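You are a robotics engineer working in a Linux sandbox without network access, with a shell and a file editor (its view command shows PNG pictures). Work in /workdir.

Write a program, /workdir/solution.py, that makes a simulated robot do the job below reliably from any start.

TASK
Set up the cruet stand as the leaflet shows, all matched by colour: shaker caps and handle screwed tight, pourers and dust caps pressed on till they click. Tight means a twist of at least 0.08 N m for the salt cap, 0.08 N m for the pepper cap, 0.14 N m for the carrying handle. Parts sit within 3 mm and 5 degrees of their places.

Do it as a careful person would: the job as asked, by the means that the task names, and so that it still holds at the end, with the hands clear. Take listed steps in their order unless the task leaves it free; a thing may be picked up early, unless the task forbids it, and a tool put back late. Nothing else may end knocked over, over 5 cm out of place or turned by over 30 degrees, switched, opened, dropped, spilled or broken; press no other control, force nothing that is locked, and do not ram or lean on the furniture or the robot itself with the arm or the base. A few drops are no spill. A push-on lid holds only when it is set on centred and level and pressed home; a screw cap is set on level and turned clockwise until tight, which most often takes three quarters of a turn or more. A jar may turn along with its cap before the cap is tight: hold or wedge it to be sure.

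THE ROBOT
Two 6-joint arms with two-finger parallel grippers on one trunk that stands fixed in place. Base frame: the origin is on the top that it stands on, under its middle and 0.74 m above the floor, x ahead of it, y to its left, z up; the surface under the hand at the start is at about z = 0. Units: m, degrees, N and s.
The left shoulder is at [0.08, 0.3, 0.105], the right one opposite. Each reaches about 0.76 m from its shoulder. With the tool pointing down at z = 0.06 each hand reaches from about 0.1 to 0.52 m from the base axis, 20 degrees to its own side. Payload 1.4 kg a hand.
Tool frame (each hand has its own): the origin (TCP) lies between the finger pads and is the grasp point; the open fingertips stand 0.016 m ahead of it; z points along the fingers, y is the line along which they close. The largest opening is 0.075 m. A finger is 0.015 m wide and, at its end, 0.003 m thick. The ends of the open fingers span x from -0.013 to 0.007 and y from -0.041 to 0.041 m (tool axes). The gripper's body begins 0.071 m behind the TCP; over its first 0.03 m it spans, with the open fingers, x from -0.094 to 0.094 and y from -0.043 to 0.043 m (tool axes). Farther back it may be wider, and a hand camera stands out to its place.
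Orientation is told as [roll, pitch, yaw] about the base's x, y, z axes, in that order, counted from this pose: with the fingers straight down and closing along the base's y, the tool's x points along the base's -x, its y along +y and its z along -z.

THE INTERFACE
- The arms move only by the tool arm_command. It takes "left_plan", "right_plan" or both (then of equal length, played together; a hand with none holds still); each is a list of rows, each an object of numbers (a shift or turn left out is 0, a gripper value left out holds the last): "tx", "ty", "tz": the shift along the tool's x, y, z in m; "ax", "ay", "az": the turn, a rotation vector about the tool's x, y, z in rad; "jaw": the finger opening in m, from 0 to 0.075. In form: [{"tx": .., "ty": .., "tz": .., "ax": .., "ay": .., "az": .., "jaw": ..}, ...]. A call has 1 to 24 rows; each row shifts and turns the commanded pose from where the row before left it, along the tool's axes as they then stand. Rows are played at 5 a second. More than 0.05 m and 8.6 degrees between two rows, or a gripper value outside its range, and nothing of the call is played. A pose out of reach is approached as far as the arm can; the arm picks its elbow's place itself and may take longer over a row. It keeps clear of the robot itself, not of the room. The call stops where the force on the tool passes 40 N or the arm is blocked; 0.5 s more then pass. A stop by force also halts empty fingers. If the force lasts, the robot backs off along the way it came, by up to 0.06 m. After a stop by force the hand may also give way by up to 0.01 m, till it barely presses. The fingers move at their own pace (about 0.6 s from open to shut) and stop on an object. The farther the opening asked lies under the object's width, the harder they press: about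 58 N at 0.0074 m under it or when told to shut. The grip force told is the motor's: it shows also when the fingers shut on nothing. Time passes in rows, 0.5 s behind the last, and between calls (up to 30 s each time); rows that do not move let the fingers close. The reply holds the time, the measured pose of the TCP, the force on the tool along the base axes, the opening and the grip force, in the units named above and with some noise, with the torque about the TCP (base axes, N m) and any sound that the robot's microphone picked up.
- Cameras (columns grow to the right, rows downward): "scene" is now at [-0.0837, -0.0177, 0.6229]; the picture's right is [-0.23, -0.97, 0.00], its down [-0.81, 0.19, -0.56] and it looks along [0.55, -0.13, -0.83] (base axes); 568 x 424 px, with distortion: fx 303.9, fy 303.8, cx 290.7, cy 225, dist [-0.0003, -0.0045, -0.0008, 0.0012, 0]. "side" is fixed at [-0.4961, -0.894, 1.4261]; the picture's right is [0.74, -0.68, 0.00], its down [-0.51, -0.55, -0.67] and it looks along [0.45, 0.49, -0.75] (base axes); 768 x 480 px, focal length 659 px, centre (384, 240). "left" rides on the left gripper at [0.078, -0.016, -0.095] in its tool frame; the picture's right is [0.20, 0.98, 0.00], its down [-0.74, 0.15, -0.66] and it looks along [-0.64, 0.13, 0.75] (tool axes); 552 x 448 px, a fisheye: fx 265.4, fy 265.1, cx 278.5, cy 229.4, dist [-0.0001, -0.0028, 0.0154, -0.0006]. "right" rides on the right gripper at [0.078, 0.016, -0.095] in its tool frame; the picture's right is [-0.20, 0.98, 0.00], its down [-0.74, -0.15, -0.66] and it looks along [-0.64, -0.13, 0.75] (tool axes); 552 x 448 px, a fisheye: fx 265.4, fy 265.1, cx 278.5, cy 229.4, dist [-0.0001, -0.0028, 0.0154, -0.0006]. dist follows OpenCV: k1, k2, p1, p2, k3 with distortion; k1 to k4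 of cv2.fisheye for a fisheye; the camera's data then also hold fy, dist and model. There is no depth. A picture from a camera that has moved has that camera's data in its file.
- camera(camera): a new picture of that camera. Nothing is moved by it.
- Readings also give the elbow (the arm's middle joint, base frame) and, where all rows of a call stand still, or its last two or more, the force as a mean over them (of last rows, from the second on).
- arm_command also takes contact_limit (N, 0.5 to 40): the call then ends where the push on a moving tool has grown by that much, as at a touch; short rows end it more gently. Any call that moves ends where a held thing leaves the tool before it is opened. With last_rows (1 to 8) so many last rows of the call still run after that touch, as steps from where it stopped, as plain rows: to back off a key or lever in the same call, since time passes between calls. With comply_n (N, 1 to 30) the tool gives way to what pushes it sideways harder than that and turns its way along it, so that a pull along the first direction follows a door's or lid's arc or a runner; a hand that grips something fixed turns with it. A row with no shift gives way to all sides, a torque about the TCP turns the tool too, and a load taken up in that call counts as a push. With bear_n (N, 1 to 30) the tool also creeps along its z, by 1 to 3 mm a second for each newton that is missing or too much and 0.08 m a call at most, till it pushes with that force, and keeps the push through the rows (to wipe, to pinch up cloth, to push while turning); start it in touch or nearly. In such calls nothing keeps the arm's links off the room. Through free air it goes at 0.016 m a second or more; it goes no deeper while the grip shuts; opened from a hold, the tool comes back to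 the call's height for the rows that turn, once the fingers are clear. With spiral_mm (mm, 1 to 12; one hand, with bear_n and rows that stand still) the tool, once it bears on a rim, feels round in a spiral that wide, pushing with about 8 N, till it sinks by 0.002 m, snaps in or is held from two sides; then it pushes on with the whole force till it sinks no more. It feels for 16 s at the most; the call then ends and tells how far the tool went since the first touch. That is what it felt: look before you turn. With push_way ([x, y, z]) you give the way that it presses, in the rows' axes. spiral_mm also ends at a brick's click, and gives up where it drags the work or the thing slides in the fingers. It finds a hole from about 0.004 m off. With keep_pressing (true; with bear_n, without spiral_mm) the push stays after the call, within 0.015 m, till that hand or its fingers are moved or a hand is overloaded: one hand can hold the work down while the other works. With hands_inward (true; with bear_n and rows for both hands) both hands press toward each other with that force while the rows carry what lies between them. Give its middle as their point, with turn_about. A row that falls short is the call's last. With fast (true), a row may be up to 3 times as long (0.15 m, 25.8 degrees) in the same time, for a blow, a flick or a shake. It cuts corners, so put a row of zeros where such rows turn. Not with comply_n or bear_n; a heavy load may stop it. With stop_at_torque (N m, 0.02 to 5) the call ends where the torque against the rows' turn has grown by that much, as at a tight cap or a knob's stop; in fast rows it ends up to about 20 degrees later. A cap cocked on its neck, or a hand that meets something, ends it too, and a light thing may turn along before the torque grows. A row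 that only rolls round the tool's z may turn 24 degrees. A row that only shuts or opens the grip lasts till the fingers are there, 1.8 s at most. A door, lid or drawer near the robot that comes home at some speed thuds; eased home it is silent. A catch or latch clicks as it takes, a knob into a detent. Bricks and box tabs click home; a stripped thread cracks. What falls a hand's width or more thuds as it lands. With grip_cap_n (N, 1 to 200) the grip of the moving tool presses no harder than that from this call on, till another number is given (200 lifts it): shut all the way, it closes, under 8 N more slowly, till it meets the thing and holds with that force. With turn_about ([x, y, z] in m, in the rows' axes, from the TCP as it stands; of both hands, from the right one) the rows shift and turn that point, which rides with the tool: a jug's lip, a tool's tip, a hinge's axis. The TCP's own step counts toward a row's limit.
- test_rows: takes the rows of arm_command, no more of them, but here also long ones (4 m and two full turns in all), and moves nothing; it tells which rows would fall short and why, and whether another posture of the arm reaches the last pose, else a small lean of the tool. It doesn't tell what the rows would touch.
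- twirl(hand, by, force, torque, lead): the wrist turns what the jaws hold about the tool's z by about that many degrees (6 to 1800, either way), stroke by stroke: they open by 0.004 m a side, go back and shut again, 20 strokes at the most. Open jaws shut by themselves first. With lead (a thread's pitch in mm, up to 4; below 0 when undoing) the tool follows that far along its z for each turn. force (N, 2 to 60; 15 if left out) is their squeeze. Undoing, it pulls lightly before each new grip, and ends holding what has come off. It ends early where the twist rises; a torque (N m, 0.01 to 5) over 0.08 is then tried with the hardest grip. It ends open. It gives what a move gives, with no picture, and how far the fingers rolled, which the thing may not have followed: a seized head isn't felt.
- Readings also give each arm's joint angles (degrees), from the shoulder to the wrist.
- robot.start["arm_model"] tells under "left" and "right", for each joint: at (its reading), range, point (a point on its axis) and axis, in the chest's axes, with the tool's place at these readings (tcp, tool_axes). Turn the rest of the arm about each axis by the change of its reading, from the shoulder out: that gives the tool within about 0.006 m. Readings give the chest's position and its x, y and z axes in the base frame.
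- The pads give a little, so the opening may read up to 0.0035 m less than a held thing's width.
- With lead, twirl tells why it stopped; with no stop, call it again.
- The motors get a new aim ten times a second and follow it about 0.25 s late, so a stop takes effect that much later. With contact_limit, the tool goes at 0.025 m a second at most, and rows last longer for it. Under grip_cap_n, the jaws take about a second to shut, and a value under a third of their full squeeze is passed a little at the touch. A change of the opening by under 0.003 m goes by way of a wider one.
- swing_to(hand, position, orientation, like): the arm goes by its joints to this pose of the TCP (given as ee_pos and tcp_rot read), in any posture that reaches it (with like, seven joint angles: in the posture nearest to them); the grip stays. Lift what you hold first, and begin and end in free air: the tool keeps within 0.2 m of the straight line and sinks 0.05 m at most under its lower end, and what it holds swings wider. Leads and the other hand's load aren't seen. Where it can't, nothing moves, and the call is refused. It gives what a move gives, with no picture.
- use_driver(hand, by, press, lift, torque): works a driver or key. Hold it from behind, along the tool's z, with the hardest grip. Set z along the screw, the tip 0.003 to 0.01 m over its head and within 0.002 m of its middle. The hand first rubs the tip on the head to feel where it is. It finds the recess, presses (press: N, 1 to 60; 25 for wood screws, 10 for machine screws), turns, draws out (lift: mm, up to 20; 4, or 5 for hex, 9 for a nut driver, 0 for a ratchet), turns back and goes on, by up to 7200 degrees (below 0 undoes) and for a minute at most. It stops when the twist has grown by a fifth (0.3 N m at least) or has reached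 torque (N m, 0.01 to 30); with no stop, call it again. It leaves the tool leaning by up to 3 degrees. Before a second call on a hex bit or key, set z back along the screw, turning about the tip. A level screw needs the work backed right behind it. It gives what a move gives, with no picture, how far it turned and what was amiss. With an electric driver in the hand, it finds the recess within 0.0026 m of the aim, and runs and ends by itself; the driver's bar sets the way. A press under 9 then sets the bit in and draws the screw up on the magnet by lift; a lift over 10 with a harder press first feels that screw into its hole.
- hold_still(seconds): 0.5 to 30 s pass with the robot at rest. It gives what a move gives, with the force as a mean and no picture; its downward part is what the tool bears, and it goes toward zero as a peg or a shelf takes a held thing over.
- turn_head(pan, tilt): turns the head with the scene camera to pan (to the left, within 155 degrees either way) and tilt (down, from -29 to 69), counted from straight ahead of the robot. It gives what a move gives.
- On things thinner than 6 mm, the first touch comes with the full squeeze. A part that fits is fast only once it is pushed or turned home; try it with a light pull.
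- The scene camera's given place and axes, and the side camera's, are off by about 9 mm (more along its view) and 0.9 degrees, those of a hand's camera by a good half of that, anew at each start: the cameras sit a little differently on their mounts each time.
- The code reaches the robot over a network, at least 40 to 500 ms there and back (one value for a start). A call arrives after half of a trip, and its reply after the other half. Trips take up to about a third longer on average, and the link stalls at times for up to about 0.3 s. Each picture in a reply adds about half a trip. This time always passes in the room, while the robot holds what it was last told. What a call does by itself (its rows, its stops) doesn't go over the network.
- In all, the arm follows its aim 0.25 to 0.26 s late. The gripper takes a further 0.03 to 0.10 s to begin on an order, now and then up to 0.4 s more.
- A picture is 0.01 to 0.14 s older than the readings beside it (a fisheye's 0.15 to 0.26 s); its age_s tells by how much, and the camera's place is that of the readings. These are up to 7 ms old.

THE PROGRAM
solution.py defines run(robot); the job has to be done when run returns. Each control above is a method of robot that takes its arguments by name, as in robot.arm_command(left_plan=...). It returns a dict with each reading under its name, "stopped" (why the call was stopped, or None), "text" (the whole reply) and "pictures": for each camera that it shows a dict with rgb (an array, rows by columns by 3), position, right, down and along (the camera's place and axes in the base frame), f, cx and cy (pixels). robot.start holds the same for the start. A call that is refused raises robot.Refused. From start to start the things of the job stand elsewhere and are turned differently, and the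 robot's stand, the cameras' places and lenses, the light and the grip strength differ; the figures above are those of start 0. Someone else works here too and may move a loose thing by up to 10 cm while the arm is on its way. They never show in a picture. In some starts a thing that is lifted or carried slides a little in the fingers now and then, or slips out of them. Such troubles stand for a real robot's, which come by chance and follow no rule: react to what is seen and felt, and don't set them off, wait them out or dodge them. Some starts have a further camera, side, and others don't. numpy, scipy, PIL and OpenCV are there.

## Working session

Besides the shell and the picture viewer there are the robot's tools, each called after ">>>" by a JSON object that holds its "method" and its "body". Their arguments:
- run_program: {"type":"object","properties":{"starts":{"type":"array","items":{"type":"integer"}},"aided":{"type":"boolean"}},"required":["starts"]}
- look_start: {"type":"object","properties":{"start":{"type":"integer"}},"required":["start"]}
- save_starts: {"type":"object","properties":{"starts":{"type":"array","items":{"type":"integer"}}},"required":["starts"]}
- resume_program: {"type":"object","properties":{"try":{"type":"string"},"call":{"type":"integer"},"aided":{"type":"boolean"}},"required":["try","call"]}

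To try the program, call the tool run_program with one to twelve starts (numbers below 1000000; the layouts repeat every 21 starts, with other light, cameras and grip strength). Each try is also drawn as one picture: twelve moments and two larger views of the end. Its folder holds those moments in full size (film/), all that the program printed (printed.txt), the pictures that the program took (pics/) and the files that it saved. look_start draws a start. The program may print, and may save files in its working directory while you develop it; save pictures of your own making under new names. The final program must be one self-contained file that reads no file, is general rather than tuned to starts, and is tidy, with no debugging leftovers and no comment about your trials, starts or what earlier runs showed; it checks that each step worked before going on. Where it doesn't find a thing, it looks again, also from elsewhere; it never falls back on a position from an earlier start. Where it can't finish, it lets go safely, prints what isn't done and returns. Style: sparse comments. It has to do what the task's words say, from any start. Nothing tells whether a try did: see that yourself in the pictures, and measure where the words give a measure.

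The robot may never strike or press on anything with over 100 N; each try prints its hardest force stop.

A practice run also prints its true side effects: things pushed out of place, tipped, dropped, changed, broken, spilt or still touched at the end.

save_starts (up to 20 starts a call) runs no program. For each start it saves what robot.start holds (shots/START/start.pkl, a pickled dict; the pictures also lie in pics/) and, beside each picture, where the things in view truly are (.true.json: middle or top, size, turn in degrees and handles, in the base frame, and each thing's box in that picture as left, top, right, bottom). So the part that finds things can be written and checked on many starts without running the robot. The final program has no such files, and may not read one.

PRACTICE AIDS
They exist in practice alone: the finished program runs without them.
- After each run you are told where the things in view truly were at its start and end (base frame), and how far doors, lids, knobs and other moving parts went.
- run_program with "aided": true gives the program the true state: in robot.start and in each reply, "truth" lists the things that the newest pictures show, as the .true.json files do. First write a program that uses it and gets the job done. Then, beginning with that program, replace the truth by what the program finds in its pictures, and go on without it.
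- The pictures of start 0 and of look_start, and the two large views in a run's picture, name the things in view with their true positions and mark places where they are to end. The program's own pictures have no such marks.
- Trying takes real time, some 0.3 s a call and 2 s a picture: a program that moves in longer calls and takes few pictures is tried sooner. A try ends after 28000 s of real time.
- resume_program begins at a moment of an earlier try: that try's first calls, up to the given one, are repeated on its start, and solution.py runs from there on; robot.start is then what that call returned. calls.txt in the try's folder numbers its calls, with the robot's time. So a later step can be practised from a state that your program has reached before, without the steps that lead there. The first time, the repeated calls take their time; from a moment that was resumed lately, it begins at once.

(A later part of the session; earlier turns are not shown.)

```bash
cd /workdir; cat src/things.py src/plan.py src/find.py
```

```text
# ---- The parts, the ways to hold them and their seats

class Grip:
    """The part's axis, at a height, runs between the pads so far ahead of the TCP; the hand leans from that axis.
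    Flats repeat with a period and square up when gripped. In mm and degrees."""

    def __init__(self, height, lean, cost, width, period=0, ahead=13, span=None, spare=19):
        self.lean, self.cost, self.period = lean, cost, period
        self.height, self.width, self.ahead, self.span, self.spare = vec(height, width, ahead, span or width, spare) / 1000

    def tools(self, azimuths):
        return tool_pose(self.height * UP, np.asarray(azimuths, float), self.lean) @ pose(-self.ahead * UP)

    def azimuths(self):
        return np.arange(0, 360, self.period or 15)

    def opening(self, wide=True):
        return min(self.span + self.spare * (1 if wide else 0.7), Arm.OPEN)


def grips(heights, leans, best, *rest, cost=0.0, **options):
    return [Grip(h, lean, cost + 0.3 * k + abs(lean - best) / 50, *rest, **options) for k, h in enumerate(heights) for lean in leans]


def askew(height, *rest, **options):
    """For parts that lie; where there is little room, with the fingers less widely open."""
    return grips((height,), ASKEW, 90, *rest, cost=2, **options) + grips((height,), ASKEW[:-2], 90, *rest, cost=7, spare=9, **options)


STEEP = (-40, -30, -15, 0, 10, 20, 30, 40, 50)
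ASKEW = (-135, -125, -110, -90, -70, -55, 60, 75, 90, 110, 125, 135, 150, -150, 180)
KINDS = {
    'shaker': (shaker_shape, grips((28, 34), STEEP, 10, 38, 90) + askew(30, 38, 90, 5), 1.0, 40),
    'cruet': (cruet_shape, grips((55, 66), STEEP, 10, 46, 90) + askew(55, 46, 90, 5), 1.5, 45),
    'cap': (cap_shape, grips((6, 8), STEEP, 10, 35) + askew(8, 35, ahead=12), 0.1, 25),
    'pourer': (pourer_shape, grips((21, 23), STEEP, 10, 26) + askew(20, 26, ahead=11) + grips((35,), ASKEW[:-3], 90, 10.7, cost=6), 0.1, 25),
    'dust cap': (dust_cap_shape, grips((8, 11), STEEP, 10, 15) + askew(11, 15), 0.0, 20),
    'handle': (handle_shape, grips((100, 85), (60, 70, 80, 90), 70, 7.8, ahead=9) + grips((100, 80, 65, 50), (70, 80, 90, -90), 70, 7.8, cost=1)
               + grips((176,), range(-30, 71, 10), 30, 6, 180, 0, 52, cost=1) + grips((125, 35), (70, 90, 110, -90), 90, 7.8, cost=5), 0.8, 50)}

SEATED_GRIPS = {'cap': grips((6,), (0, 10, 20, 30), 10, 35), 'pourer': grips((35,), STEEP, 10, 10.7, span=26),
                'handle': grips((105, 95), (70, 80), 75, 7.8, ahead=5, span=14)}
RING_GRIPS = grips((176,), (20, 30, 40, 50, 60), 30, 6, 180, -4, 52)


class Thing(Body):
    def __init__(self, belief, name, kind, colour):
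        make, self.grips, self.weight, self.squeeze = KINDS[kind]
        super().__init__(belief, make(colour), name)
        self.kind, self.colour, self.tried, self.axis = kind, colour, [], UP
        self.fit, self.good = 0.0, 0.42 if kind == 'handle' else 0.52
        self.symmetry = {'shaker': 90, 'cruet': 90, 'handle': 180}.get(kind, 0)
        rings = [circle(half[0], z, middle, 8) if is_round else rectangle(*half[:2], z, middle)
                 for middle, half, is_round in self.shape.blocks
                 for z in np.linspace(middle[2] - half[2], middle[2] + half[2], 2 + int(half[2] / 0.01))]
        self.skin = np.vstack(rings)

    def attitudes(self, step):
        """The turns in which it can rest: upright first, then on its side and on its head."""
        side = rotx(92) if self.kind == 'handle' else roty(90)
        upright = [rotz(yaw) for yaw in range(0, self.symmetry or 1, step)]
        return upright + [rotz(yaw) @ side for yaw in range(0, 360, step)] + [roty(180)] * ('cap' in self.kind)


class Seat:
    """Where a part belongs on its host, how deep it goes in and how high it rests until it is fastened, in mm."""

    def __init__(self, thing, host, at, depth, rest=0, pitch=0, snaps=False):
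        self.thing, self.host, self.local = thing, host, pose(np.divide(at, 1000))
        self.depth, self.rest, self.pitch = vec(depth, rest, pitch) / 1000
        self.snaps, self.done = snaps, False
        self.reset()

    def reset(self):
        self.stuck, self.turned, self.clicks = False, 0.0, 0

    def pose(self):
        return self.host.pose() @ self.local

    def miss(self):
        """Where the part is, counted from its seat."""
        return inv(self.pose()) @ self.thing.pose()

    def height(self):
        return self.miss()[2, 3]

    def level(self, height=None):
        """The pose on the seat's axis at a height, by default the part's own, turned as the part is."""
        M = self.miss()
        yaw = yaw_of(M) - (wrap(yaw_of(M), 90) if self.thing.symmetry == 90 else 0)
        return self.pose() @ pose((M[2, 3] if height is None else height) * UP, rotz(yaw))

    def clicked(self):
        return self.snaps and self.clicks > 0

    def entered(self, slack=2):
        if not self.thing.known() or not self.host.known():
            return False
        M = self.miss()
        return -0.003 * slack < M[2, 3] < self.depth - 0.002 and norm(M[:2, 3]) < 0.003 * slack and tilt_of(M) < 8 * slack

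    def home(self):
        if self.snaps:
            return self.entered() and self.clicked() and self.height() < 0.005
        return self.entered() and self.height() < 0.0028 and tilt_of(self.miss()) < 4.5


# ---- Choosing a grasp

STANDOFF = 0.04


def backed(T, distance):
    return T @ pose(-distance * UP)


def rotation(deg):
    return pose(R=rotz(deg))


def rate(bench, arm, thing, T, holds, jaw, lift, leeway=0.0):
    """The cost of holding the thing at pose T by each of the holds; inf where that can't be done."""
    tools = T @ holds
    q, margins = arm.chain.ik(np.stack([tools, backed(tools, STANDOFF), raised(tools, lift)]))
    cost = np.full(len(tools), np.inf)
    ok = np.flatnonzero((margins[0] > 3 - leeway) & (margins.min(0) > 2 - leeway))
    if len(ok):
        there = bench.clearance(arm, q[:2, ok].reshape(-1, 6), jaw, {thing: T}, [thing], False)
        above = bench.clearance(arm, q[2, ok], jaw, {thing: raised(T, lift)}, [thing], False)
        hard, soft = [np.minimum(a.reshape(2, -1).min(0), b) for a, b in zip(there, above)]
        strain = 1.5 * ramp(margins.min(0)[ok], 10, 2) + 0.3 * np.abs(q[0, ok, 4]) + 0.15 * np.abs(q[0, ok, 5])
        cost[ok] = np.where(hard > 0.0008 - 0.002 * leeway, strain + 4 * ramp(soft, 0.016, 0.002) ** 2 + 3 * ramp(hard, 0.0008, -0.002), np.inf)
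    return cost


def best_hold(bench, arm, grip, thing, T, wide=True, lift=0.03):
    """The least cost of holding the thing at pose T by the grip, and that hold in the thing's frame."""
    azimuths = grip.azimuths()
    if grip.period == 180:
        azimuths = np.add.outer(azimuths, (0, -20, 20, -35, 35)).ravel()
    elif not grip.period:
        azimuths = azimuths + np.degrees(np.arctan2(T[2, 1], T[2, 0]))
    cost = rate(bench, arm, thing, T, grip.tools(azimuths), grip.opening(wide), lift)
    cost += np.abs(wrap(azimuths, grip.period)) / 30 if grip.period else 0
    return cost.min() + 3 * ramp(norm(T[:2, 3] - arm.chain.foot[:2]), 0.5, 0.8), grip.tools(azimuths[cost.argmin()])


def best_spin(bench, arm, T, lift):
    """How the held thing is best turned about its axis to be set down at T."""
    thing = arm.load
    flat = thing.symmetry == 90 or thing.symmetry == 180 and tilt_of(T) > 45
    spins = rotation(np.arange(0, 360, thing.symmetry if flat else 7.5))
    cost = rate(bench, arm, thing, T, spins @ inv(thing.local), arm.grip.opening(False), lift, 1.5)
    if cost.min() == np.inf:
        raise Trouble(f'the {thing.name} cannot be set down as it is held')
    return spins[cost.argmin()]


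def ways_to_hold(bench, thing, grips):
    ways = [(grip.cost + 1.5 * thing.tried.count((arm, grip)), arm, grip) for arm in bench.arms for grip in grips]
    return sorted(ways, key=lambda way: way[0])


def plan_grasp(bench, thing, grips, goal=None, lift=0.0):
    """The cheapest arm, grip and hold by which to take the thing and, if there is a goal, to set it down there."""
    best = (np.inf,)
    for cost, arm, grip in ways_to_hold(bench, thing, grips):
        if cost < best[0]:
            pick, hold = best_hold(bench, arm, grip, thing, thing.pose())
            cost += pick
            if cost < best[0] and goal is not None:
                cost += best_hold(bench, arm, grip, thing, goal, False, lift)[0]
            if cost < best[0]:
                best = cost, arm, grip, hold
    return best[1:]


def free_places(bench, thing, attitudes):
    """Poses in which the thing can rest on the board: for each attitude, the freest place before each arm."""
    spots = np.c_[grid(0.39, 0.03), np.zeros(27 ** 2)]
    spots = apply(bench.board.pose(), spots[(np.abs(spots[:, 0] + 0.02) < 0.11) & (np.abs(spots[:, 1]) > 0.1)])
    for R in attitudes:
        poses = np.array([bench.resting(thing.shape, R, spot) for spot in spots])
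        P = apply(poses, thing.skin).reshape(-1, 3)
        room = [b.shape.distance(apply(inv(b.pose()), P)) for b in bench.scene() if b not in (thing, bench.board)]
        room += [norm((P - apply(bench.board.pose(), vec(x, y, 0) / 1000))[:, :2], axis=1) - 0.016 for x, y in HOLDERS]
        room = np.where(bench.on_board(P, 0.015), np.min(room, 0), -1).reshape(len(spots), -1).min(1)
        for arm in bench.arms:
            worth = np.minimum(room, 0.07) - 0.15 * np.abs(norm(spots[:, :2] - arm.chain.foot[:2], axis=1) - 0.3)
            worth[np.sign(spots[:, 1] - bench.board.pose()[1, 3]) != arm.outward] = -1
            if room[worth.argmax()] > 0.02:
                yield poses[worth.argmax()]


def plan_regrasp(bench, thing, goal, lift):
    """The first of the cheapest series of moves, by way of free places, that gets the thing to the goal."""
    ways, places = ways_to_hold(bench, thing, thing.grips), list(free_places(bench, thing, thing.attitudes(30)))
    own = np.array([way[0] for way in ways]) + 4

    def costs(T, *how):
        return np.array([best_hold(bench, arm, grip, thing, T, *how)[0] for _, arm, grip in ways])

    there, last = np.array([costs(T) for T in places]).reshape(-1, len(ways)), costs(goal, False, lift)
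    onward = last
    for _ in range(3):
        total = there + (there + own + onward).min(1, keepdims=True)
        onward = np.minimum(last, total.min(0, initial=np.inf))
    total = total + own + costs(thing.pose())
    if total.min(initial=np.inf) == np.inf:
        raise Trouble(f'the {thing.name} cannot be grasped where it lies')
    place, way = np.unravel_index(total.argmin(), total.shape)
    _, arm, grip = ways[way]
    return arm, grip, best_hold(bench, arm, grip, thing, thing.pose())[1], places[place]


def plan_stroke(bench, seat, grips):
    """The arm, grip and tool pose (from the seat, at no height) that begin the longest clockwise stroke, and its angle."""
    best = (0,)
    for cost, arm, grip in ways_to_hold(bench, seat.thing, grips):
        holds = grip.tools(yaw_of(seat.miss()) * bool(grip.period) - np.arange(0, 360, 10))
        costs = np.tile(rate(bench, arm, seat.thing, seat.level(), inv(rotation(yaw_of(seat.miss()))) @ holds, grip.opening(), 0.0), 2)
        for start in (0, 1, 17, 18, 19, 35) if grip.period else range(36):
            run = costs[start:start + (5 if grip.period else 20)]
            count = np.argmin(np.r_[run < 4.5, False])
            worth = count > 1 and 10 + count - 2 * cost - 2 * run[:count].mean() - abs(wrap(start, 18)) * bool(grip.period)
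            if worth > best[0]:
                best = worth, arm, grip, holds[start], 10 * (count - 1)
    if len(best) == 1:
        raise Trouble(f'there is no room to turn the {seat.thing.name}')
    return best[1:]


# ---- Finding the things

def blueness(s):
    """From -1 to 1, whether what the outline encloses is blue rather than black."""
    picture, rim, depth = s.view.picture, s.colours != PLAIN, max(2, s.body.girth * s.scale / 4)
    inner, outer = [np.log(picture.sample((s.uv + d * s.n)[None, rim], picture.rgb)[0] + 8) @ vec(-1, 0, 1) for d in (-depth, depth)]
    return 2 * ramp(np.percentile(inner, 80) - 0.5 * np.median(outer), 0.25, 0.5) - 1


def uprightness(s):
    """From -1 to 1, whether a cap is turned as assumed: a shaker cap has six dots on top, a dust cap a dark hole below."""
    picture, thing, T = s.view.picture, s.body, inv(s.view.pose()) @ s.body.pose()
    facing = -unit(T[:3, 3]) @ T[:3, 2]

    def rings(radius):
        P = circle(radius, thing.shape.high[2] * (facing > 0), n=36) + np.c_[grid(1.5, 0.75), np.zeros(25)][:, None] / s.scale
        return np.log(picture.sample(picture.project(apply(T, P)), picture.rgb).sum(-1) + 60)

    if thing.kind == 'cap':
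        light = rings(0.0068) * (1 if thing.colour == DARK else -1)
        dots = light - (np.roll(light, 3, 1) + np.roll(light, -3, 1)) / 2
        top = ramp(np.sort(dots.reshape(-1, 6, 6), 1)[:, 1].max(), 0.04, 0.11)
    else:
        top = ramp(np.percentile(rings(0.0053) - rings(0.001), 30, 1).max(), 0.24, 0.1)
    return np.sign(facing) * ramp(abs(facing), 0.3, 0.55) * ramp(s.scale, 550, 850) * (2 * top - 1)


def likeness(s):
    thing = s.body
    value = min(s.support, thing.good + 0.02) if isinstance(thing.carrier, Thing) else 0.55 * s.support + 0.45 * s.contrast
    if thing.colour in (BLUE, DARK) and np.any(s.colours != PLAIN):
        value += 0.3 * min(blueness(s) * (1 if thing.colour == BLUE else -1), 0)
    return value + (0.15 * uprightness(s) if 'cap' in thing.kind else 0)


def convincing(s):
    thing = s.body
    if 'cap' in thing.kind:
        clear = uprightness(s) > 0.5 and (tilt_of(thing.pose()) < 90 or s.scale > 1100)
    else:
        clear = s.scale > (600 if thing.kind == 'handle' else 6 / thing.girth)
    return clear and s.share > 0.6 and thing.fit > thing.good and likeness(s) > thing.good - 0.08


def peaks(response, radii, count, least):
    """The highest spots of a half-resolution image, as pixels of the full one."""
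    rows, columns = np.indices(response.shape)
    for _ in range(count):
        row, column = np.unravel_index(response.argmax(), response.shape)
        if response[row, column] > least:
            yield 2.0 * vec(column, row), response[row, column]
        response = response * (np.hypot(rows - row, columns - column) > radii[row, column])


class Finder:
    def __init__(self, bench, seats):
        self.bench, self.belief, self.base = bench, bench.belief, bench.base
        self.seats = {seat.thing: seat for seat in seats}
        self.things = sorted(self.seats, key=lambda thing: (thing.kind == 'handle', -thing.girth))
        self.sure, self.fresh = set(), list(bench.arms)

    def update(self, *suspects):
        """Look round until each thing has been seen well, by the head and then by a hand."""
        bench = self.bench
        bench.views = []
        for thing in self.things:
            thing.loosen(spread(1.5, 0, 0, 2) * (thing.carrier is bench.board))
            if not thing.known() or thing in suspects:
                self.sure.discard(thing)
                thing.fit = 0.0
        for camera in self.vantages():
            self.examine(bench.views_from(camera)[0], camera is not None)
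            unsure = [thing for thing in self.things if thing not in self.sure and (thing.kind == 'handle' or not thing.known())]
            bench.ceiling = max([thing.shape.high[2] + 0.033 for thing in unsure], default=0)
        for thing in self.things:
            if thing not in self.sure and thing.fit < thing.good:
                thing.local = None
        bench.ceiling = max([thing.shape.high[2] + 0.033 for thing in self.things if not thing.known()], default=0)
        bench.turn_head(0, 60)

    def lost(self):
        return [thing for thing in [self.base] + self.things if not thing.known()]

    def vantages(self):
        bench = self.bench
        for pan in (0, -45, 45):
            if not pan or self.lost():
                bench.turn_head(pan, 60)
                yield None
        while self.fresh and self.base.known():
            arm = self.fresh.pop(0)
            for offset, distance in (((0, 0.12, 0.03), 0.34), ((-0.06, 0.25, 0.03), 0.28)):
                yield from self.visit(around(apply(self.base.pose(), vec(*offset) * (1, arm.outward, 1)), 0.06), distance, 50)
        spots = [vec(x, side * y, 0.03) for x, y in ((0.25, 0.45), (0.08, 0.52), (0.2, 0.15), (0.42, 0.35), (0.42, 0.1), (0.05, 0.15)) for side in (-1, 1)]
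        visits = dict.fromkeys(self.things, 0)
        while self.base.known():
            waiting = [thing for thing in self.things if thing.known() and thing not in self.sure and visits[thing] < 3]
            if self.lost() and spots and not any(thing.kind == 'handle' or thing.fit < thing.good for thing in waiting):
                yield from self.visit(around(spots.pop(0), 0.06), 0.3, 50)
            elif waiting:
                thing = max(waiting, key=lambda thing: (thing.kind == 'handle', thing.fit < thing.good, -visits[thing]))
                eyes = [view.pose()[:3, 3] for view in bench.views[-1:] if visits[thing]]
                lying = 'cap' in thing.kind and 60 < tilt_of(thing.pose()) < 120
                eyes = [thing.centre() + np.cross(thing.pose()[:3, 2], UP)] if lying else eyes
                visits[thing] += 1
                trace('visit', thing.name, thing.centre() * 1000)
                yield from self.visit(apply(thing.pose(), thing.skin[::len(thing.skin) // 12]), 0.15 + 1.2 * thing.shape.radius, 35 if lying else 50, through=[thing], unlike=eyes)
            else:
                break

    def visit(self, points, distance, elevation, **wishes):
        bench = self.bench
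        for arm in sorted(bench.arms, key=lambda arm: norm(points.mean(0) - arm.chain.foot)):
            try:
                bench.park(bench.other(arm))
                if bench.peer(arm, points, distance, elevation, **wishes):
                    yield arm
                    return
            except Trouble as trouble:
                print(trouble)

    def examine(self, view, by_hand):
        bench, belief = self.bench, self.belief
        if not self.base.known() and not self.find_base(view):
            return
        seen = bench.agree([view]) or [s.judge() for s in belief.sightings([view], bench.scene(), bench.scene())]
        if not bench.views:
            self.find_base(view)
        seen = {s.body: s for s in seen if s.share > 0.5}
        self.sure -= {body for body, s in seen.items() if not plausible(s)}
        doubtful = [thing for thing in self.things if not thing.known() or thing not in self.sure and (thing in seen or thing.fit < thing.good + 0.1)]
        guesses = [[(thing.pose(), thing.carrier)] if thing.known() else [] for thing in doubtful]
        for thing in doubtful:
            thing.local = None
        for thing, guess in zip(doubtful, guesses):
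            self.search(thing, view, guess)
        for s in bench.agree([view]):
            if by_hand and s.body in self.things and convincing(s) and belief.sightings(bench.views, [s.body], bench.scene()):
                self.sure.add(s.body)
        bench.keep([view])
        trace('examined', finder=self)

    def find_base(self, view):
        """The base is known by its white top and the colours in its pockets."""
        bench, base, best = self.bench, self.base, (0.5, None)
        felts = [(apply(seat.local, vec(0.008, 0, 0)), seat.thing.colour) for seat in self.seats.values() if seat.host is base and not seat.pitch]
        known = [base.pose()] if base.known() else []
        for T in known + self.sketches(view, base, [rotz(yaw) for yaw in range(0, 180, 12)])[:4]:
            saved = self.belief.save()
            base.put(T, spread(8, 0.3, 0.1, 5))
            sightings = self.belief.align([view], [base], [b for b in bench.scene() if b.rides_on(base)])
            for turned in (base.pose(), base.pose() @ rotation(180)) if sightings else ():
                uv = view.picture.project(apply(inv(view.pose()) @ turned, np.array([at for at, _ in felts])))
                match = np.mean([view.picture.sample(uv[None], view.picture.colour(colour))[0, k] for k, (_, colour) in enumerate(felts)])
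                best = max(best, (0.7 * sightings[0].support + 0.3 * match, turned), key=lambda pair: pair[0])
            self.belief.restore(saved)
        trace('base %.2f' % best[0])
        if best[1] is None or known and np.all(np.less(gap(known[0], best[1]), (0.008, 4))):
            return False
        if not known:
            bench.board.put(best[1] @ inv(BASE_ON_BOARD), spread(10, 0.5, 0.05, 2))
        base.put(best[1], spread(3, 0.2, 0.05, 1), bench.board)
        return True

    def search(self, thing, view, guesses):
        """Put the thing where it fits this view and the earlier ones best, if it fits anywhere."""
        bench, belief, seat = self.bench, self.belief, self.seats[thing]
        others = [b for b in self.things if b.known()]
        guesses = [(T, carrier if carrier.known() else bench.board) for T, carrier in guesses]
        if seat.host.known() and thing.tried:
            guesses.append((seat.pose() @ pose(seat.rest * UP), seat.host))
        poses = self.handle_sketches(view, thing) if thing.kind == 'handle' else self.sketches(view, thing, thing.attitudes(15))
        thing.fit, best = thing.good - 0.1, None
        for T, carrier in guesses + [(T, bench.board) for T in poses[:6]]:
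            saved, sigma = belief.save(), self.doubt(thing, T) if carrier is bench.board else spread(1.5, 4, 3, 5)
            thing.put(T, sigma, carrier)
            sightings = belief.align(bench.views[-4:] + [view], [thing], bench.scene())
            weights = [np.sqrt(min(s.w.sum(), 60)) * s.share for s in sightings]
            score = np.dot(weights, [likeness(s) for s in sightings]) / (sum(weights) + 0.3) - self.rarity(thing, thing.pose())
            score += 0.02 * (sum(map(plausible, sightings)) - 1)
            trace('      try', thing.name, thing.centre() * 1000, 't%.0f' % tilt_of(thing.pose()), '%.2f' % score, np.round([likeness(s) for s in sightings], 2), level=2)
            room = min([b.shape.distance(apply(inv(b.pose()), thing.centre()[None]))[0] for b in others if b is not carrier], default=1)
            if score > thing.fit + 0.01 and room > 0:
                thing.fit, best = score, (thing.pose(), sigma, carrier)
            belief.restore(saved)
        if best:
            thing.put(*best)

    def rarity(self, thing, T):
        """How much better than any other a pose must fit: things mostly stand as they last stood, on or beside the board."""
        off = np.abs(apply(inv(self.bench.board.pose()) @ T, thing.shape.middle)[:2]) - (0.2, 0.46)
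        fallen = {'cap': (0, 0.03, 0.12, 0.12, 0.02), 'handle': (0, 0, 0.02, 0, 0)}.get(thing.kind, (0, 0.12, 0.12, 0.12, 0.08))
        odd = 0.035 * (T[:3, 2] @ thing.axis < 0.7) if thing.tried else np.interp(tilt_of(T), (0, 20, 70, 130, 170), fallen)
        return odd + 0.8 * norm(np.maximum(off, 0)) * (thing.kind != 'handle')

    def doubt(self, thing, T):
        """How far off the pose of a thing that has just been found may be."""
        P, board = apply(T, thing.skin), self.bench.board.pose()
        holders = apply(board, np.c_[HOLDERS, np.zeros(len(HOLDERS))] / 1000)
        uneven = np.ptp(self.bench.floor(P)) > 0.005 or norm((P[:, None] - holders)[..., :2], axis=2).min() < 0.015
        if abs(wrap(tilt_of(T), 180)) < 5:
            return spread(5, 2.5, 1, 10) if uneven else spread(5, 0.2, 0.1, 10)
        return spread(5, 3, 8, 10) if uneven or abs(tilt_of(T) - 91) > 5 else spread(5, 0.7, 1.5, 10)

    def within_reach(self, P):
        feet = np.min([norm((P - arm.chain.foot)[..., :2], axis=-1) for arm in self.bench.arms], 0)
        ahead = apply(inv(self.bench.board.pose()), P)[..., 0] if self.bench.board.known() else 0
        return (feet > 0.075) & (feet < 0.65) & (P[..., 0] > -0.05) & (np.abs(P[..., 1]) < 0.8) & (ahead < 0.155)

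    def unexplained(self, view, bodies, height=0.0):
        """At half resolution: where the pixels' rays come down to a height, and which meet neither the robot nor the bodies."""
        eye = view.pose()
        rays, drop = view.picture.all_rays() @ eye[:3, :3].T, max(eye[2, 3] - height, 0.02)
        P = eye[:3, 3] + rays * (drop / np.maximum(-rays[..., 2:], drop))
        free = view.shows(P.reshape(-1, 3), bodies).reshape(P.shape[:2])
        return P, cv2.erode(free.astype(np.float32), np.ones((3, 3)))

    def seeds(self, view, thing):
        """Pixels where the thing's colour stands out in a patch of its size."""
        family = {BLUE, DARK} if thing.colour in (BLUE, DARK) else {thing.colour}
        akin = [b for b in self.things if b.known() and b.colour in family]
        P, free = self.unexplained(view, akin, BOARD_TOP + thing.shape.middle[2])
        for seat in self.seats.values() if thing is not self.base else ():
            if seat.host is self.base and (seat.thing.colour in family or DARK in family and not seat.pitch):
                mouth = apply(inv(view.pose()) @ seat.pose(), rectangle(0.026, 0.026, seat.depth))
                cv2.fillConvexPoly(free, (view.picture.project(mouth) / 2).astype(np.int32), 0)
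        colour = view.picture.colour(thing.colour)[::2, ::2] * free
        size = thing.girth * view.picture.focal[0] / np.maximum(norm(P - view.pose()[:3, 3], axis=-1), 0.05) / 2
        levels = np.array([blur(colour, 0.7 * 2 ** (k / 2)) for k in range(12)])
        level = np.clip(np.round(2 * np.log2(size / 1.2)), 0, 9).astype(int)
        response = np.take_along_axis(levels[:-2] - levels[2:], level[None], 0)[0] * self.within_reach(P)
        return [uv for uv, _ in peaks(response, 1.5 * size, 4, 0.06)]

    def along_ray(self, view, uv, shape, R):
        eye = view.pose()
        ray, height = eye[:3, :3] @ view.picture.rays(uv), shape.middle[2]
        for _ in range(3):
            T = self.bench.resting(shape, R, eye[:3, 3] + ray * (height - eye[2, 3]) / ray[2])
            height = apply(T, shape.middle)[2]
        return T

    def sketches(self, view, thing, attitudes):
        """Resting poses in which the thing's outline roughly encloses its colour, the best first."""
        rated, others = [], [body for body in self.bench.scene() if not body.rides_on(thing)]
        for uv in self.seeds(view, thing):
            floor = self.bench.floor(around(apply(self.along_ray(view, uv, thing.shape, np.eye(3)), thing.shape.middle), 0.025))
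            leaning = [rotz(yaw) @ roty(30) for yaw in range(0, 360, 45)] * int(np.ptp(floor) > 0.005 and thing is not self.base)
            kinds = {}
            for R in attitudes + leaning:
                T = self.along_ray(view, uv, thing.shape, R)
                s = Sighting(view, thing.shape, T, others)
                if np.sum(s.colours != PLAIN) > 5 and s.share > 0.4:
                    size = thing.girth * s.scale
                    shifts = grid(0.8 * size, max(1, size / 5))
                    contrast = np.subtract(*s.place(T).colouring(shifts, max(1.5, size / 7)))
                    kinds.setdefault(round(float(tilt_of(T))), []).append((contrast.max(), uv + shifts[contrast.argmax()], R))
            for contrast, at, R in [max(kind, key=lambda sketch: sketch[0]) for kind in kinds.values()]:
                T = self.along_ray(view, at, thing.shape, R)
                rated.append((contrast - (thing is not self.base and 2 * self.rarity(thing, T)), T))
        return [T for contrast, T in sorted(rated, key=lambda sketch: -sketch[0]) if contrast > 0.15]

    def handle_sketches(self, view, thing):
        """Poses with the foot on a glinting spot amid wood, the rod along a streak and the ring on more glints, the best first."""
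        picture, back, bench = view.picture, inv(view.pose()), self.bench
        P, free = self.unexplained(view, [b for b in bench.scene() if b is not bench.board], 0.018)
        L = apply(inv(bench.board.pose()), P)
        free *= (L[..., 0] < 0.145) & (norm(L[..., None, :2] - np.divide(HOLDERS, 1000), axis=-1).min(-1) > 0.017)
        free *= blur(picture.colour(RED)[::2, ::2] + picture.colour(GREEN)[::2, ::2], 2) < 0.3
        xx, xy, yy = cv2.split(picture.texture(3)[::2, ::2])
        wood = blur(picture.colour(WOOD)[::2, ::2] * free, 6) / (blur(free, 6) + 0.1)
        glint = (xx + yy - np.hypot(xx - yy, 2 * xy)) * ramp(wood, 0.3, 0.6) * free * self.within_reach(P)
        a = np.radians(np.arange(15, 360, 30))
        ring = np.c_[0.023 * np.sin(a), 0 * a, 0.176 + 0.023 * np.cos(a)], np.c_[np.cos(a), 0 * a, -np.sin(a)]
        rod = np.outer(np.linspace(0.03, 0.145, 10), UP), np.tile(UP, (10, 1))

        def evidence(T, part, weight):
            uv, on = [picture.project(apply(back @ T, part[0] + d * part[1])) for d in (0, 1e-3)]
            across, along = picture.grain(uv, unit(on - uv)[..., ::-1] * (1, -1), 1.5)
            shown = picture.sample(uv / 2, free) * picture.covers(uv)
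            return np.mean(shown * ramp(across + weight * along, 0.3 + 0.25 * weight, 0.65 + 0.25 * weight) + 0.35 * (1 - shown), -1)

        rated = []
        for uv, strength in peaks(glint, np.full(glint.shape, 7), 12, 0.25):
            for R, step in ((np.eye(3), 15), (rotx(92), 2)):
                foot = self.along_ray(view, uv, Shape().round(9.7, 9.7, 0, 18.5), R)
                T = pose(apply(foot, 0.009 * UP) + np.c_[grid(0.004, 0.002), np.zeros(25)][:, None], rotz(np.arange(0, 360, step)) @ R)
                T = T.reshape(-1, 4, 4) @ pose(-0.009 * UP)
                worth = (0.3 + 0.7 * evidence(T, rod, -1)) * evidence(T, ring, 0.7) * ramp(strength, 0, 0.6)
                rated.append((worth.max(), T[worth.argmax()]))
        rated.sort(key=lambda sketch: -sketch[0])
        trace('      handle', [round(float(worth), 2) for worth, _ in rated[:5]], level=2, rated=rated)
        return [T for worth, T in rated if worth > 0.27]
```

```bash
cd /workdir; cat src/job.py src/main.py
```

```text
# ---- The job

IN_HAND = np.r_[0.001, 0.0002, 0.001, np.radians([0.3, 2, 0.3])]
HOVER = 0.010


class Job:
    def __init__(self, robot):
        self.bench = bench = Bench(robot)
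        self.belief = belief = bench.belief
        steps = [[] for _ in range(5)]
        for side, spice, tint, liquid, hue in ((1, 'salt', BLUE, 'oil', GREEN), (-1, 'pepper', DARK, 'vinegar', RED)):
            shaker, cap = [Thing(belief, f'{spice} {kind}', kind, tint) for kind in ('shaker', 'cap')]
            cruet, pourer, dust_cap = [Thing(belief, f'{liquid} {kind}', kind, hue) for kind in ('cruet', 'pourer', 'dust cap')]
            steps[0].append(Seat(shaker, bench.base, (-40, 58 * side, 10), 18))
            steps[1].append(Seat(cap, shaker, (0, 0, 57.3), 12.7, rest=8, pitch=3))
            steps[2].append(Seat(cruet, bench.base, (36, 58 * side, 10), 18))
            steps[3].append(Seat(pourer, cruet, (0, 0, 104), 14, snaps=True))
            steps[4].append(Seat(dust_cap, pourer, (0, 0, 41), 13, snaps=True))
        handle = Thing(belief, 'carrying handle', 'handle', METAL)
        self.seats = sum(steps, []) + [Seat(handle, bench.base, (0, 0, 28), 12, rest=4.5, pitch=1)]
        bench.things = [seat.thing for seat in self.seats]
        self.finder = Finder(bench, self.seats)
        self.origin = None

    def work(self):
        self.prepare()
        self.finder.update()
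        for _ in range(3):
            for seat in self.seats:
                if not seat.done:
                    self.complete(seat)
            self.recover()
            for seat in self.seats:
                seat.done = seat.done and seat.home()
            if all(seat.done for seat in self.seats):
                return

    def prepare(self):
        bench = self.bench
        for arm, view in zip(bench.arms, bench.views_from(*bench.arms)):
            view.shapes = []
            self.belief.align([view], arm.fingers, [])
        self.clear_hands()

    def complete(self, seat):
        self.bench.fitting = seat
        for attempt in range(8):
            try:
                if attempt:
                    self.recover(seat.thing)
                trace('==', seat.thing.name)
                if seat.stuck or not seat.entered():
                    self.insert(self.fetch(seat), seat)
                (self.screw if seat.pitch else self.press)(seat)
                seat.done = True
                trace('DONE', seat=seat)
                return
            except Trouble as trouble:
                print(f'{seat.thing.name}: {trouble}')
                trace('TROUBLE', str(trouble))
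        raise Trouble(f'the {seat.thing.name} could not be fitted')

    def recover(self, *suspects):
        self.empty_hands()
        self.clear_hands()
        self.finder.update(*suspects)

    def empty_hands(self):
        for arm in self.bench.arms:
            for step in (self.regain, self.put_back, self.lower):
                try:
                    if arm.load and arm.width > 0.002:
                        step(arm)
                except Trouble as trouble:
                    print(trouble)
            if arm.load:
                arm.load.local = arm.load = None
            if arm.grip:
                self.release(arm)

    def regain(self, arm):
        """Lift the load clear and find out how it now hangs in the fingers."""
        arm.pass_through([raised(arm.pose(), dz) for dz in (0.015, 0.03)], 0.3)
        self.check_hold(arm, None, slides=np.arange(0, 0.7 * arm.load.shape.high[2], 0.01), sigma=spread(2, 3, 6, 6))

    def put_back(self, arm):
        bench, thing, R = self.bench, arm.load, self.origin[:3, :3]
        level = bench.resting(thing.shape, R, apply(self.origin, thing.shape.middle))
        for T in [self.origin] * bool(gap(level, self.origin)[0] < 0.01) + list(free_places(bench, thing, [R, *thing.attitudes(45)])):
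            try:
                return self.put_down(arm, T)
            except Trouble:
                if not arm.load or arm.width < 0.002:
                    raise

    def lower(self, arm):
        """With no better place to be reached, the load goes down where it is."""
        thing = arm.load
        drop = self.bench.resting(thing.shape, thing.pose()[:3, :3], thing.centre())[2, 3] - thing.pose()[2, 3]
        arm.pass_through(raised(arm.pose(), np.linspace(0, drop, 8)), 0.15)

    def clear_hands(self):
        for arm in self.bench.arms:
            if not self.bench.parked(arm):
                self.bench.rise(arm)
        for arm in self.bench.arms:
            self.bench.park(arm)

    def finish(self):
        for _ in range(3):
            try:
                self.empty_hands()
                self.clear_hands()
                break
            except Trouble as trouble:
                print(trouble)
        undone = [seat.thing.name for seat in self.seats if not seat.done]
        print('Not done: ' + ', '.join(undone) if undone else 'The cruet stand is set up.')

    def expect(self, thing, *cameras, guesses=(), needed=True):
        """Look, and make sure that the thing shows where it should. Unless it is needed, it may be out of sight."""
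        sightings = self.bench.look(*cameras, thing=thing, guesses=guesses)
        own = [s for s in sightings if s.body is thing]
        trace('      sees', thing.name, [(round(s.support, 2), round(s.filled, 2), round(s.share, 2)) for s in own], level=2)
        if not any(map(plausible, own)) and (needed or any(s.share > 0.6 for s in own)):
            raise Trouble(f'the {thing.name} is not seen where it should be')
        return sightings

    # Grasping

    def reach_for(self, arm, thing, grip, goal, tolerance):
        """Bring the open fingers round the thing; goal() is the tool's pose by the latest estimate."""
        bench, shift = self.bench, np.zeros(3)
        bench.park(bench.other(arm))
        bench.open_to(arm, grip.opening())
        bench.travel(arm, arm.solve(backed(goal(), STANDOFF)))
        arm.grip = grip
        self.expect(thing, arm)
        for attempt in range(6):
            T = pose(shift) @ goal()
            arm.follow([arm.line(backed(T, 0.015)), arm.line(T, backed(T, 0.015))], 0.3)
            self.expect(thing, arm)
            miss = (inv(arm.pose()) @ goal())[:3, 3]
            trace('reach miss', miss * 1000)
            if np.all(np.abs(miss) < vec(*tolerance) / 1000 * (1 + attempt / 8)):
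                return
            if attempt and miss[2] > 0.006:
                break
            shift += 0.6 * arm.pose()[:3, :3] @ miss
        raise Trouble(f'the fingers do not come to rest round the {thing.name}')

    def close_on(self, arm, thing, squeeze):
        arm.set_jaw(0, squeeze)
        trace('width', arm.width * 1000, arm.grip.width * 1000)
        if not -0.0045 < arm.width - arm.grip.width < 0.003:
            raise Trouble(f'the {thing.name} is not well between the fingers')

    def attach(self, arm, thing):
        """Take it that the closing fingers have centred the thing and squared it up."""
        grip, L = arm.grip, inv(arm.pose()) @ thing.pose()
        contact = apply(L, (grip.height + 0.005) * UP) * (1, 0, 1)
        axis = unit(L[:3, 2] * (1, 0, 1))
        R = expm(np.cross(L[:3, 2], axis)) @ L[:3, :3]
        if grip.period:
            R = R @ rotz(wrap(np.degrees(np.arctan2(-R[1, 0], R[1, 1])), grip.period))
        thing.put(arm.pose() @ pose(contact - (grip.height + 0.005) * axis, R), np.r_[0.0015, 0.0006, 0.0015, np.radians([1, 2, 1])], arm)
        arm.load, arm.held = thing, arm.width

    def pick(self, arm, thing, grip, hold):
        bench = self.bench
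        trace('pick', arm.side, grip.lean, grip.height * 1000)
        thing.tried.append((arm, grip))
        thing.axis = thing.pose()[:3, 2]
        thing.loosen(spread(1, 0, 0, 1))
        bench.park(bench.other(arm))
        above = [q for q in bench.exits(arm, arm.solve(thing.pose() @ hold)) if arm.chain.fk(q)[2, 3] > thing.centre()[2] + 0.11]
        above = [q for q in above if bench.clearance(arm, q[None], arm.OPEN)[0][0] > 0.02]
        if above:
            bench.open_to(arm, arm.OPEN)
            bench.travel(arm, above[0])
            sightings = self.expect(thing, arm, None, needed=False)
            for body in {s.body for s in sightings if s.share > 0.8} - {s.body for s in sightings if plausible(s)} - {bench.board}:
                raise Trouble(f'the {body.name} is not where it was')
        self.reach_for(arm, thing, grip, lambda: thing.pose() @ hold, (2.2, 3.5, 1.8) if thing.weight < 0.5 else (3, 4, 3))
        self.close_on(arm, thing, thing.squeeze)
        self.origin = thing.pose()
        self.attach(arm, thing)
        arm.glide(raised(arm.pose(), 0.03))
        self.check_hold(arm)

    def check_hold(self, arm, *others, slides=None, sigma=IN_HAND * (4, 4, 4, 2, 1.5, 2)):
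        """Look at the load, which may have slid down in the fingers or, as a second camera can tell, up."""
        thing, down = arm.load, unit(-arm.pose()[2, :3] * (1, 0, 1))
        thing.loosen(IN_HAND)
        if slides is None:
            slides = [way * slide for slide in (0.005, 0.015, 0.025) for way in (1, -1)[:1 + len(others)] if slide < 0.6 * thing.shape.high[2]]
        guesses = [(arm.pose() @ pose(slide * down) @ thing.local, sigma, arm) for slide in slides]
        before = thing.local  # trace(
        self.expect(thing, arm, *others, guesses=guesses)
        trace('   hold changed', 1000 * (apply(thing.local, thing.shape.middle) - apply(before, thing.shape.middle)), gap(before, thing.local)[1], level=1)

    def detach(self, arm, T, sigma, host):
        arm.load.put(T, sigma, host)
        arm.load = None

    def release(self, arm):
        arm.ease()
        arm.set_jaw(max(arm.grip.opening(False), arm.width))
        arm.grip = None
        arm.pass_through([backed(arm.pose(), STANDOFF * k / 5) for k in range(1, 6)], 0.5)

    def put_down(self, arm, T):
        bench, thing = self.bench, arm.load
        T = T @ best_spin(bench, arm, T, 0.03)
        bench.travel(arm, arm.solve(raised(T, 0.03) @ inv(thing.local)))
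        try:
            self.check_hold(arm)
        except Trouble as trouble:
            print(trouble)
        arm.glide(raised(T, -0.002) @ inv(thing.local), 0.12, push=1, at=apply(thing.local, thing.shape.middle))
        self.detach(arm, bench.resting(thing.shape, T[:3, :3], thing.centre()), spread(3, 0.5, 1, 5), bench.board)
        thing.axis = T[:3, 2]
        self.release(arm)
        self.expect(thing, arm, None)

    def fetch(self, seat):
        bench, thing, lift = self.bench, seat.thing, seat.depth + 0.02
        for _ in range(5):
            if not thing.known() or not seat.host.known():
                raise Trouble(f'the {thing.name} or its seat has not been found')
            plan = plan_grasp(bench, thing, thing.grips, seat.pose(), lift)
            arm, grip, hold, *place = plan or plan_regrasp(bench, thing, seat.pose(), lift)
            self.pick(arm, thing, grip, hold)
            seat.reset()
            if not place:
                return arm
            self.put_down(arm, place[0])
        raise Trouble(f'the {thing.name} cannot be turned upright')

    # Fitting

    def watch(self, arm, points, unlike):
        """The other hand is brought to look at the points from the side, clear of where the arm goes next; failing that, the head looks."""
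        bench, other = self.bench, self.bench.other(arm)
        through = [b for b in bench.scene() if b.shape.distance(apply(inv(b.pose()), points)).min() < 0.003]
        low = raised(arm.pose(), -0.035)
        arm.ahead = arm.eased([low, backed(low, STANDOFF)])
        try:
            return other if bench.peer(other, points, 0.16, 22, through=through, unlike=[arm.camera.pose()[:3, 3], *unlike]) else None
        finally:
            arm.ahead = []

    def jostled(self, body):
        while body is not self.bench.board:
            body.loosen(spread(1, 0.05, 0.02, 0.7) if body is self.bench.base else spread(0.3, 0.1, 0.1, 1.5))
            body = body.carrier

    def insert(self, arm, seat):
        bench, thing, eyes = self.bench, seat.thing, []
        spin = best_spin(bench, arm, seat.pose(), seat.depth + 0.02)

        def posture(height, shift=(0, 0)):
            return arm.solve(seat.pose() @ pose((*shift, height)) @ spin @ inv(thing.local))

        bench.travel(arm, arm.lifted(posture(seat.depth + 0.02), 0.012))
        self.check_hold(arm)
        self.expect(seat.host, arm, None, needed=False)
        for attempt in range(9):
            if attempt % 3 == 0:
                arm.follow([np.array([arm.posture(), posture(seat.depth + 0.02)])], 0.2)
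                mouth = apply(seat.pose(), (seat.depth + 0.01) * UP)
                watcher = self.watch(arm, around(mouth, 0.8 * thing.shape.blocks[0][1][0], 0.013), eyes)
                eyes = [bench.other(arm).camera.pose()[:3, 3]]
                self.check_hold(arm, watcher)
            shift = bench.random.normal(0, 0.0006, 2) * (attempt > 1)
            for again in range(5):
                arm.settle(arm.lifted(posture(seat.depth, shift), HOVER), thing.local[:3, 3])
                self.check_hold(arm, watcher)
                entry = arm.chain.fk(arm.lifted(arm.posture(), seat.depth - seat.height())) @ thing.local
                miss = inv(seat.pose() @ pose((*shift, 0))) @ entry
                trace('entry miss', miss[:2, 3] * 1000, 'tilt %.1f yaw %.1f' % (tilt_of(miss), yaw_of(miss @ inv(spin))), 'h %.1f' % (1000 * (seat.height() - seat.depth)), seat=seat)
                if norm(miss[:2, 3]) < 0.0009 + 0.0002 * again:
                    break
            arm.follow([np.array([arm.posture(), arm.lifted(arm.posture(), seat.depth - 0.008 - seat.height())])], 0.06)
            trace('in 8', seat=seat)
            arm.follow([np.array([arm.posture(), posture(seat.rest - 0.001)])], 0.06, push=1.5, at=thing.local[:3, 3])
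            self.jostled(seat.host)
            self.check_hold(arm, watcher)
            trace('down', seat=seat)
            if seat.clicked() or seat.entered(1):
                return self.leave(arm, seat, watcher)
            arm.glide(raised(arm.pose(), seat.depth + 0.02 - min(seat.height(), seat.depth)), 0.15)
        raise Trouble(f'the {thing.name} does not go in')

    def leave(self, arm, seat, watcher):
        thing, held = seat.thing, seat.thing.pose()
        if seat.snaps:
            self.push(arm, seat, (5, 9))
        self.detach(arm, seat.level(seat.rest), spread(0.5, 1, 0.4, 2), seat.host)
        if seat.pitch:
            self.turn(arm, seat, 60, 30)
        self.release(arm)
        self.jostled(seat.host)
        self.expect(thing, arm, watcher, guesses=[(held, spread(1.5, 3, 2, 3), seat.host)])
        trace('released', seat=seat)
        if not seat.entered():
            raise Trouble(f'the {thing.name} has not stayed on its seat')

    def push(self, arm, seat, forces):
        for force in forces:
            if seat.clicked():
                break
            reply = arm.glide(raised(arm.pose(), -0.002), push=force, at=apply(inv(arm.pose()), seat.pose()[:3, 3]))
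            trace('push', force, vec(*reply[arm.side + '_wrist_force']), seat=seat)
            if reply['stopped']:
                break

    def press(self, seat):
        bench, thing = self.bench, seat.thing
        for most in (12, 20, None):
            if seat.home():
                return
            plan = most and plan_grasp(bench, thing, SEATED_GRIPS.get(thing.kind, thing.grips))
            if not plan:
                seat.stuck = not seat.clicked()
                raise Trouble(f'the {thing.name} does not go home')
            arm, grip, hold = plan
            thing.tried.append((arm, grip))
            self.reach_for(arm, thing, grip, lambda: thing.pose() @ hold, (2.5, 3.5, 2))
            arm.set_jaw(0, 28)
            if arm.width > 0.004:
                self.push(arm, seat, np.linspace(3, most if seat.snaps else most / 3, 4))
            self.release(arm)
            self.jostled(thing)
            self.expect(thing, arm, guesses=[(seat.level(0), spread(0.5, 1, 0.4, 2), seat.host)])

    def turn(self, arm, seat, angle, step, limit=1.6):
        """Turn the gripped part clockwise in steps. True once the wrist falls behind by more than the limit, in degrees."""
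        bench, thing, frame = self.bench, seat.thing, seat.level()
        angles = np.arange(angle + 1.0)
        path, margins = arm.chain.ik(frame @ pose(np.outer(-seat.pitch * angles / 360, UP), rotz(-angles)) @ inv(frame) @ arm.pose())
        room = bench.clearance(arm, path[::5], arm.grip.opening(False), spare=[thing])[0]
        free = (margins[::5] > 1.5) & (room > min(room[0], 0.004) - 0.003)
        last, turned, held = 5 * (np.argmin(np.r_[free, False]) - 1), 0, 0
        while turned < last and held < 2:
            goal = min(turned + (min(step, 5) if held else step), last)
            reply = arm.follow([path[turned:goal + 1]], 0.8, push=3, at=apply(inv(arm.pose()), frame[:3, 3]))
            lag = -np.degrees(logm(arm.chain.fk(path[goal])[:3, :3] @ arm.pose()[:3, :3].T))[2]
            turned, held = goal, (held + 1 + (lag > 3.3)) * (lag > limit)
            trace('turn', turned, 'lag', lag, 'M', reply[arm.side + '_torque'][2], 'w', arm.width * 1000, seat=seat)
            if reply['stopped']:
                break
        sunk = min(seat.pitch * turned / 360, seat.height())
        thing.put(seat.level(seat.height() - sunk) @ rotation(-turned), spread(0.3, 1, 0.3, 4), seat.host)
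        self.jostled(seat.host)
        return held > 1

    def stroke(self, seat, grips, squeeze, *pace):
        arm, grip, hold, angle = plan_stroke(self.bench, seat, grips)
        trace('stroke', arm.side, grip.lean, grip.height * 1000, angle)
        self.reach_for(arm, seat.thing, grip, lambda: seat.pose() @ pose(seat.height() * UP) @ hold, (3.5, 5, 3))
        self.close_on(arm, seat.thing, squeeze)
        tight = self.turn(arm, seat, angle, *pace)
        self.release(arm)
        return arm, tight

    def screw(self, seat):
        thing = seat.thing
        if thing.kind == 'handle':
            return self.screw_handle(seat)
        for count in range(12):
            arm, tight = self.stroke(seat, SEATED_GRIPS['cap'], 24 + 4 * max(count - 6, 0), 30)
            thing.loosen(spread(0, 2 * tight, 0, 0))
            self.expect(thing, arm)
            trace('stroke done', tight, seat=seat)
            if tight and seat.height() < 0.0025:
                return
        seat.stuck = seat.height() > 0.006
        raise Trouble(f'the {thing.name} does not get tight')

    def screw_handle(self, seat):
        """Spin the handle by its rod for as long as the ring follows, then tighten it by the ring."""
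        thing, by_ring = seat.thing, False
        for _ in range(40):
            before = yaw_of(seat.miss())
            arm, tight = self.stroke(seat, RING_GRIPS, 16, 2, 2.5) if by_ring else self.stroke(seat, SEATED_GRIPS['handle'], 35, 60, 5)
            stroke = (before - yaw_of(seat.miss()) + 5) % 360 - 5
            guesses = [(seat.level() @ rotation(back), spread(0.3, 1, 0.3, 8), seat.host) for back in np.arange(stroke, 8, -20)]
            self.expect(thing, arm, None, guesses=guesses)
            followed = wrap(before - yaw_of(seat.miss()) - stroke / 2, 180) + stroke / 2
            seat.turned += followed
            trace('stroke done', tight, 'by', stroke, 'followed', followed, 'total', seat.turned, seat=seat)
            if by_ring and tight and (seat.height() < 0.002 or seat.turned > 720):
                return
            by_ring = stroke < 35 if by_ring else followed < stroke / 2
        raise Trouble(f'the {thing.name} does not get tight')


def run(robot):
    cv2.setNumThreads(1)
    robot = hook(robot)  # trace(
    job = Job(robot)
    DEV['job'] = job  # trace(
    try:
        job.work()
    except Trouble as trouble:
        print(trouble)
    finally:
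        job.finish()
        robot.save()  # trace(
```

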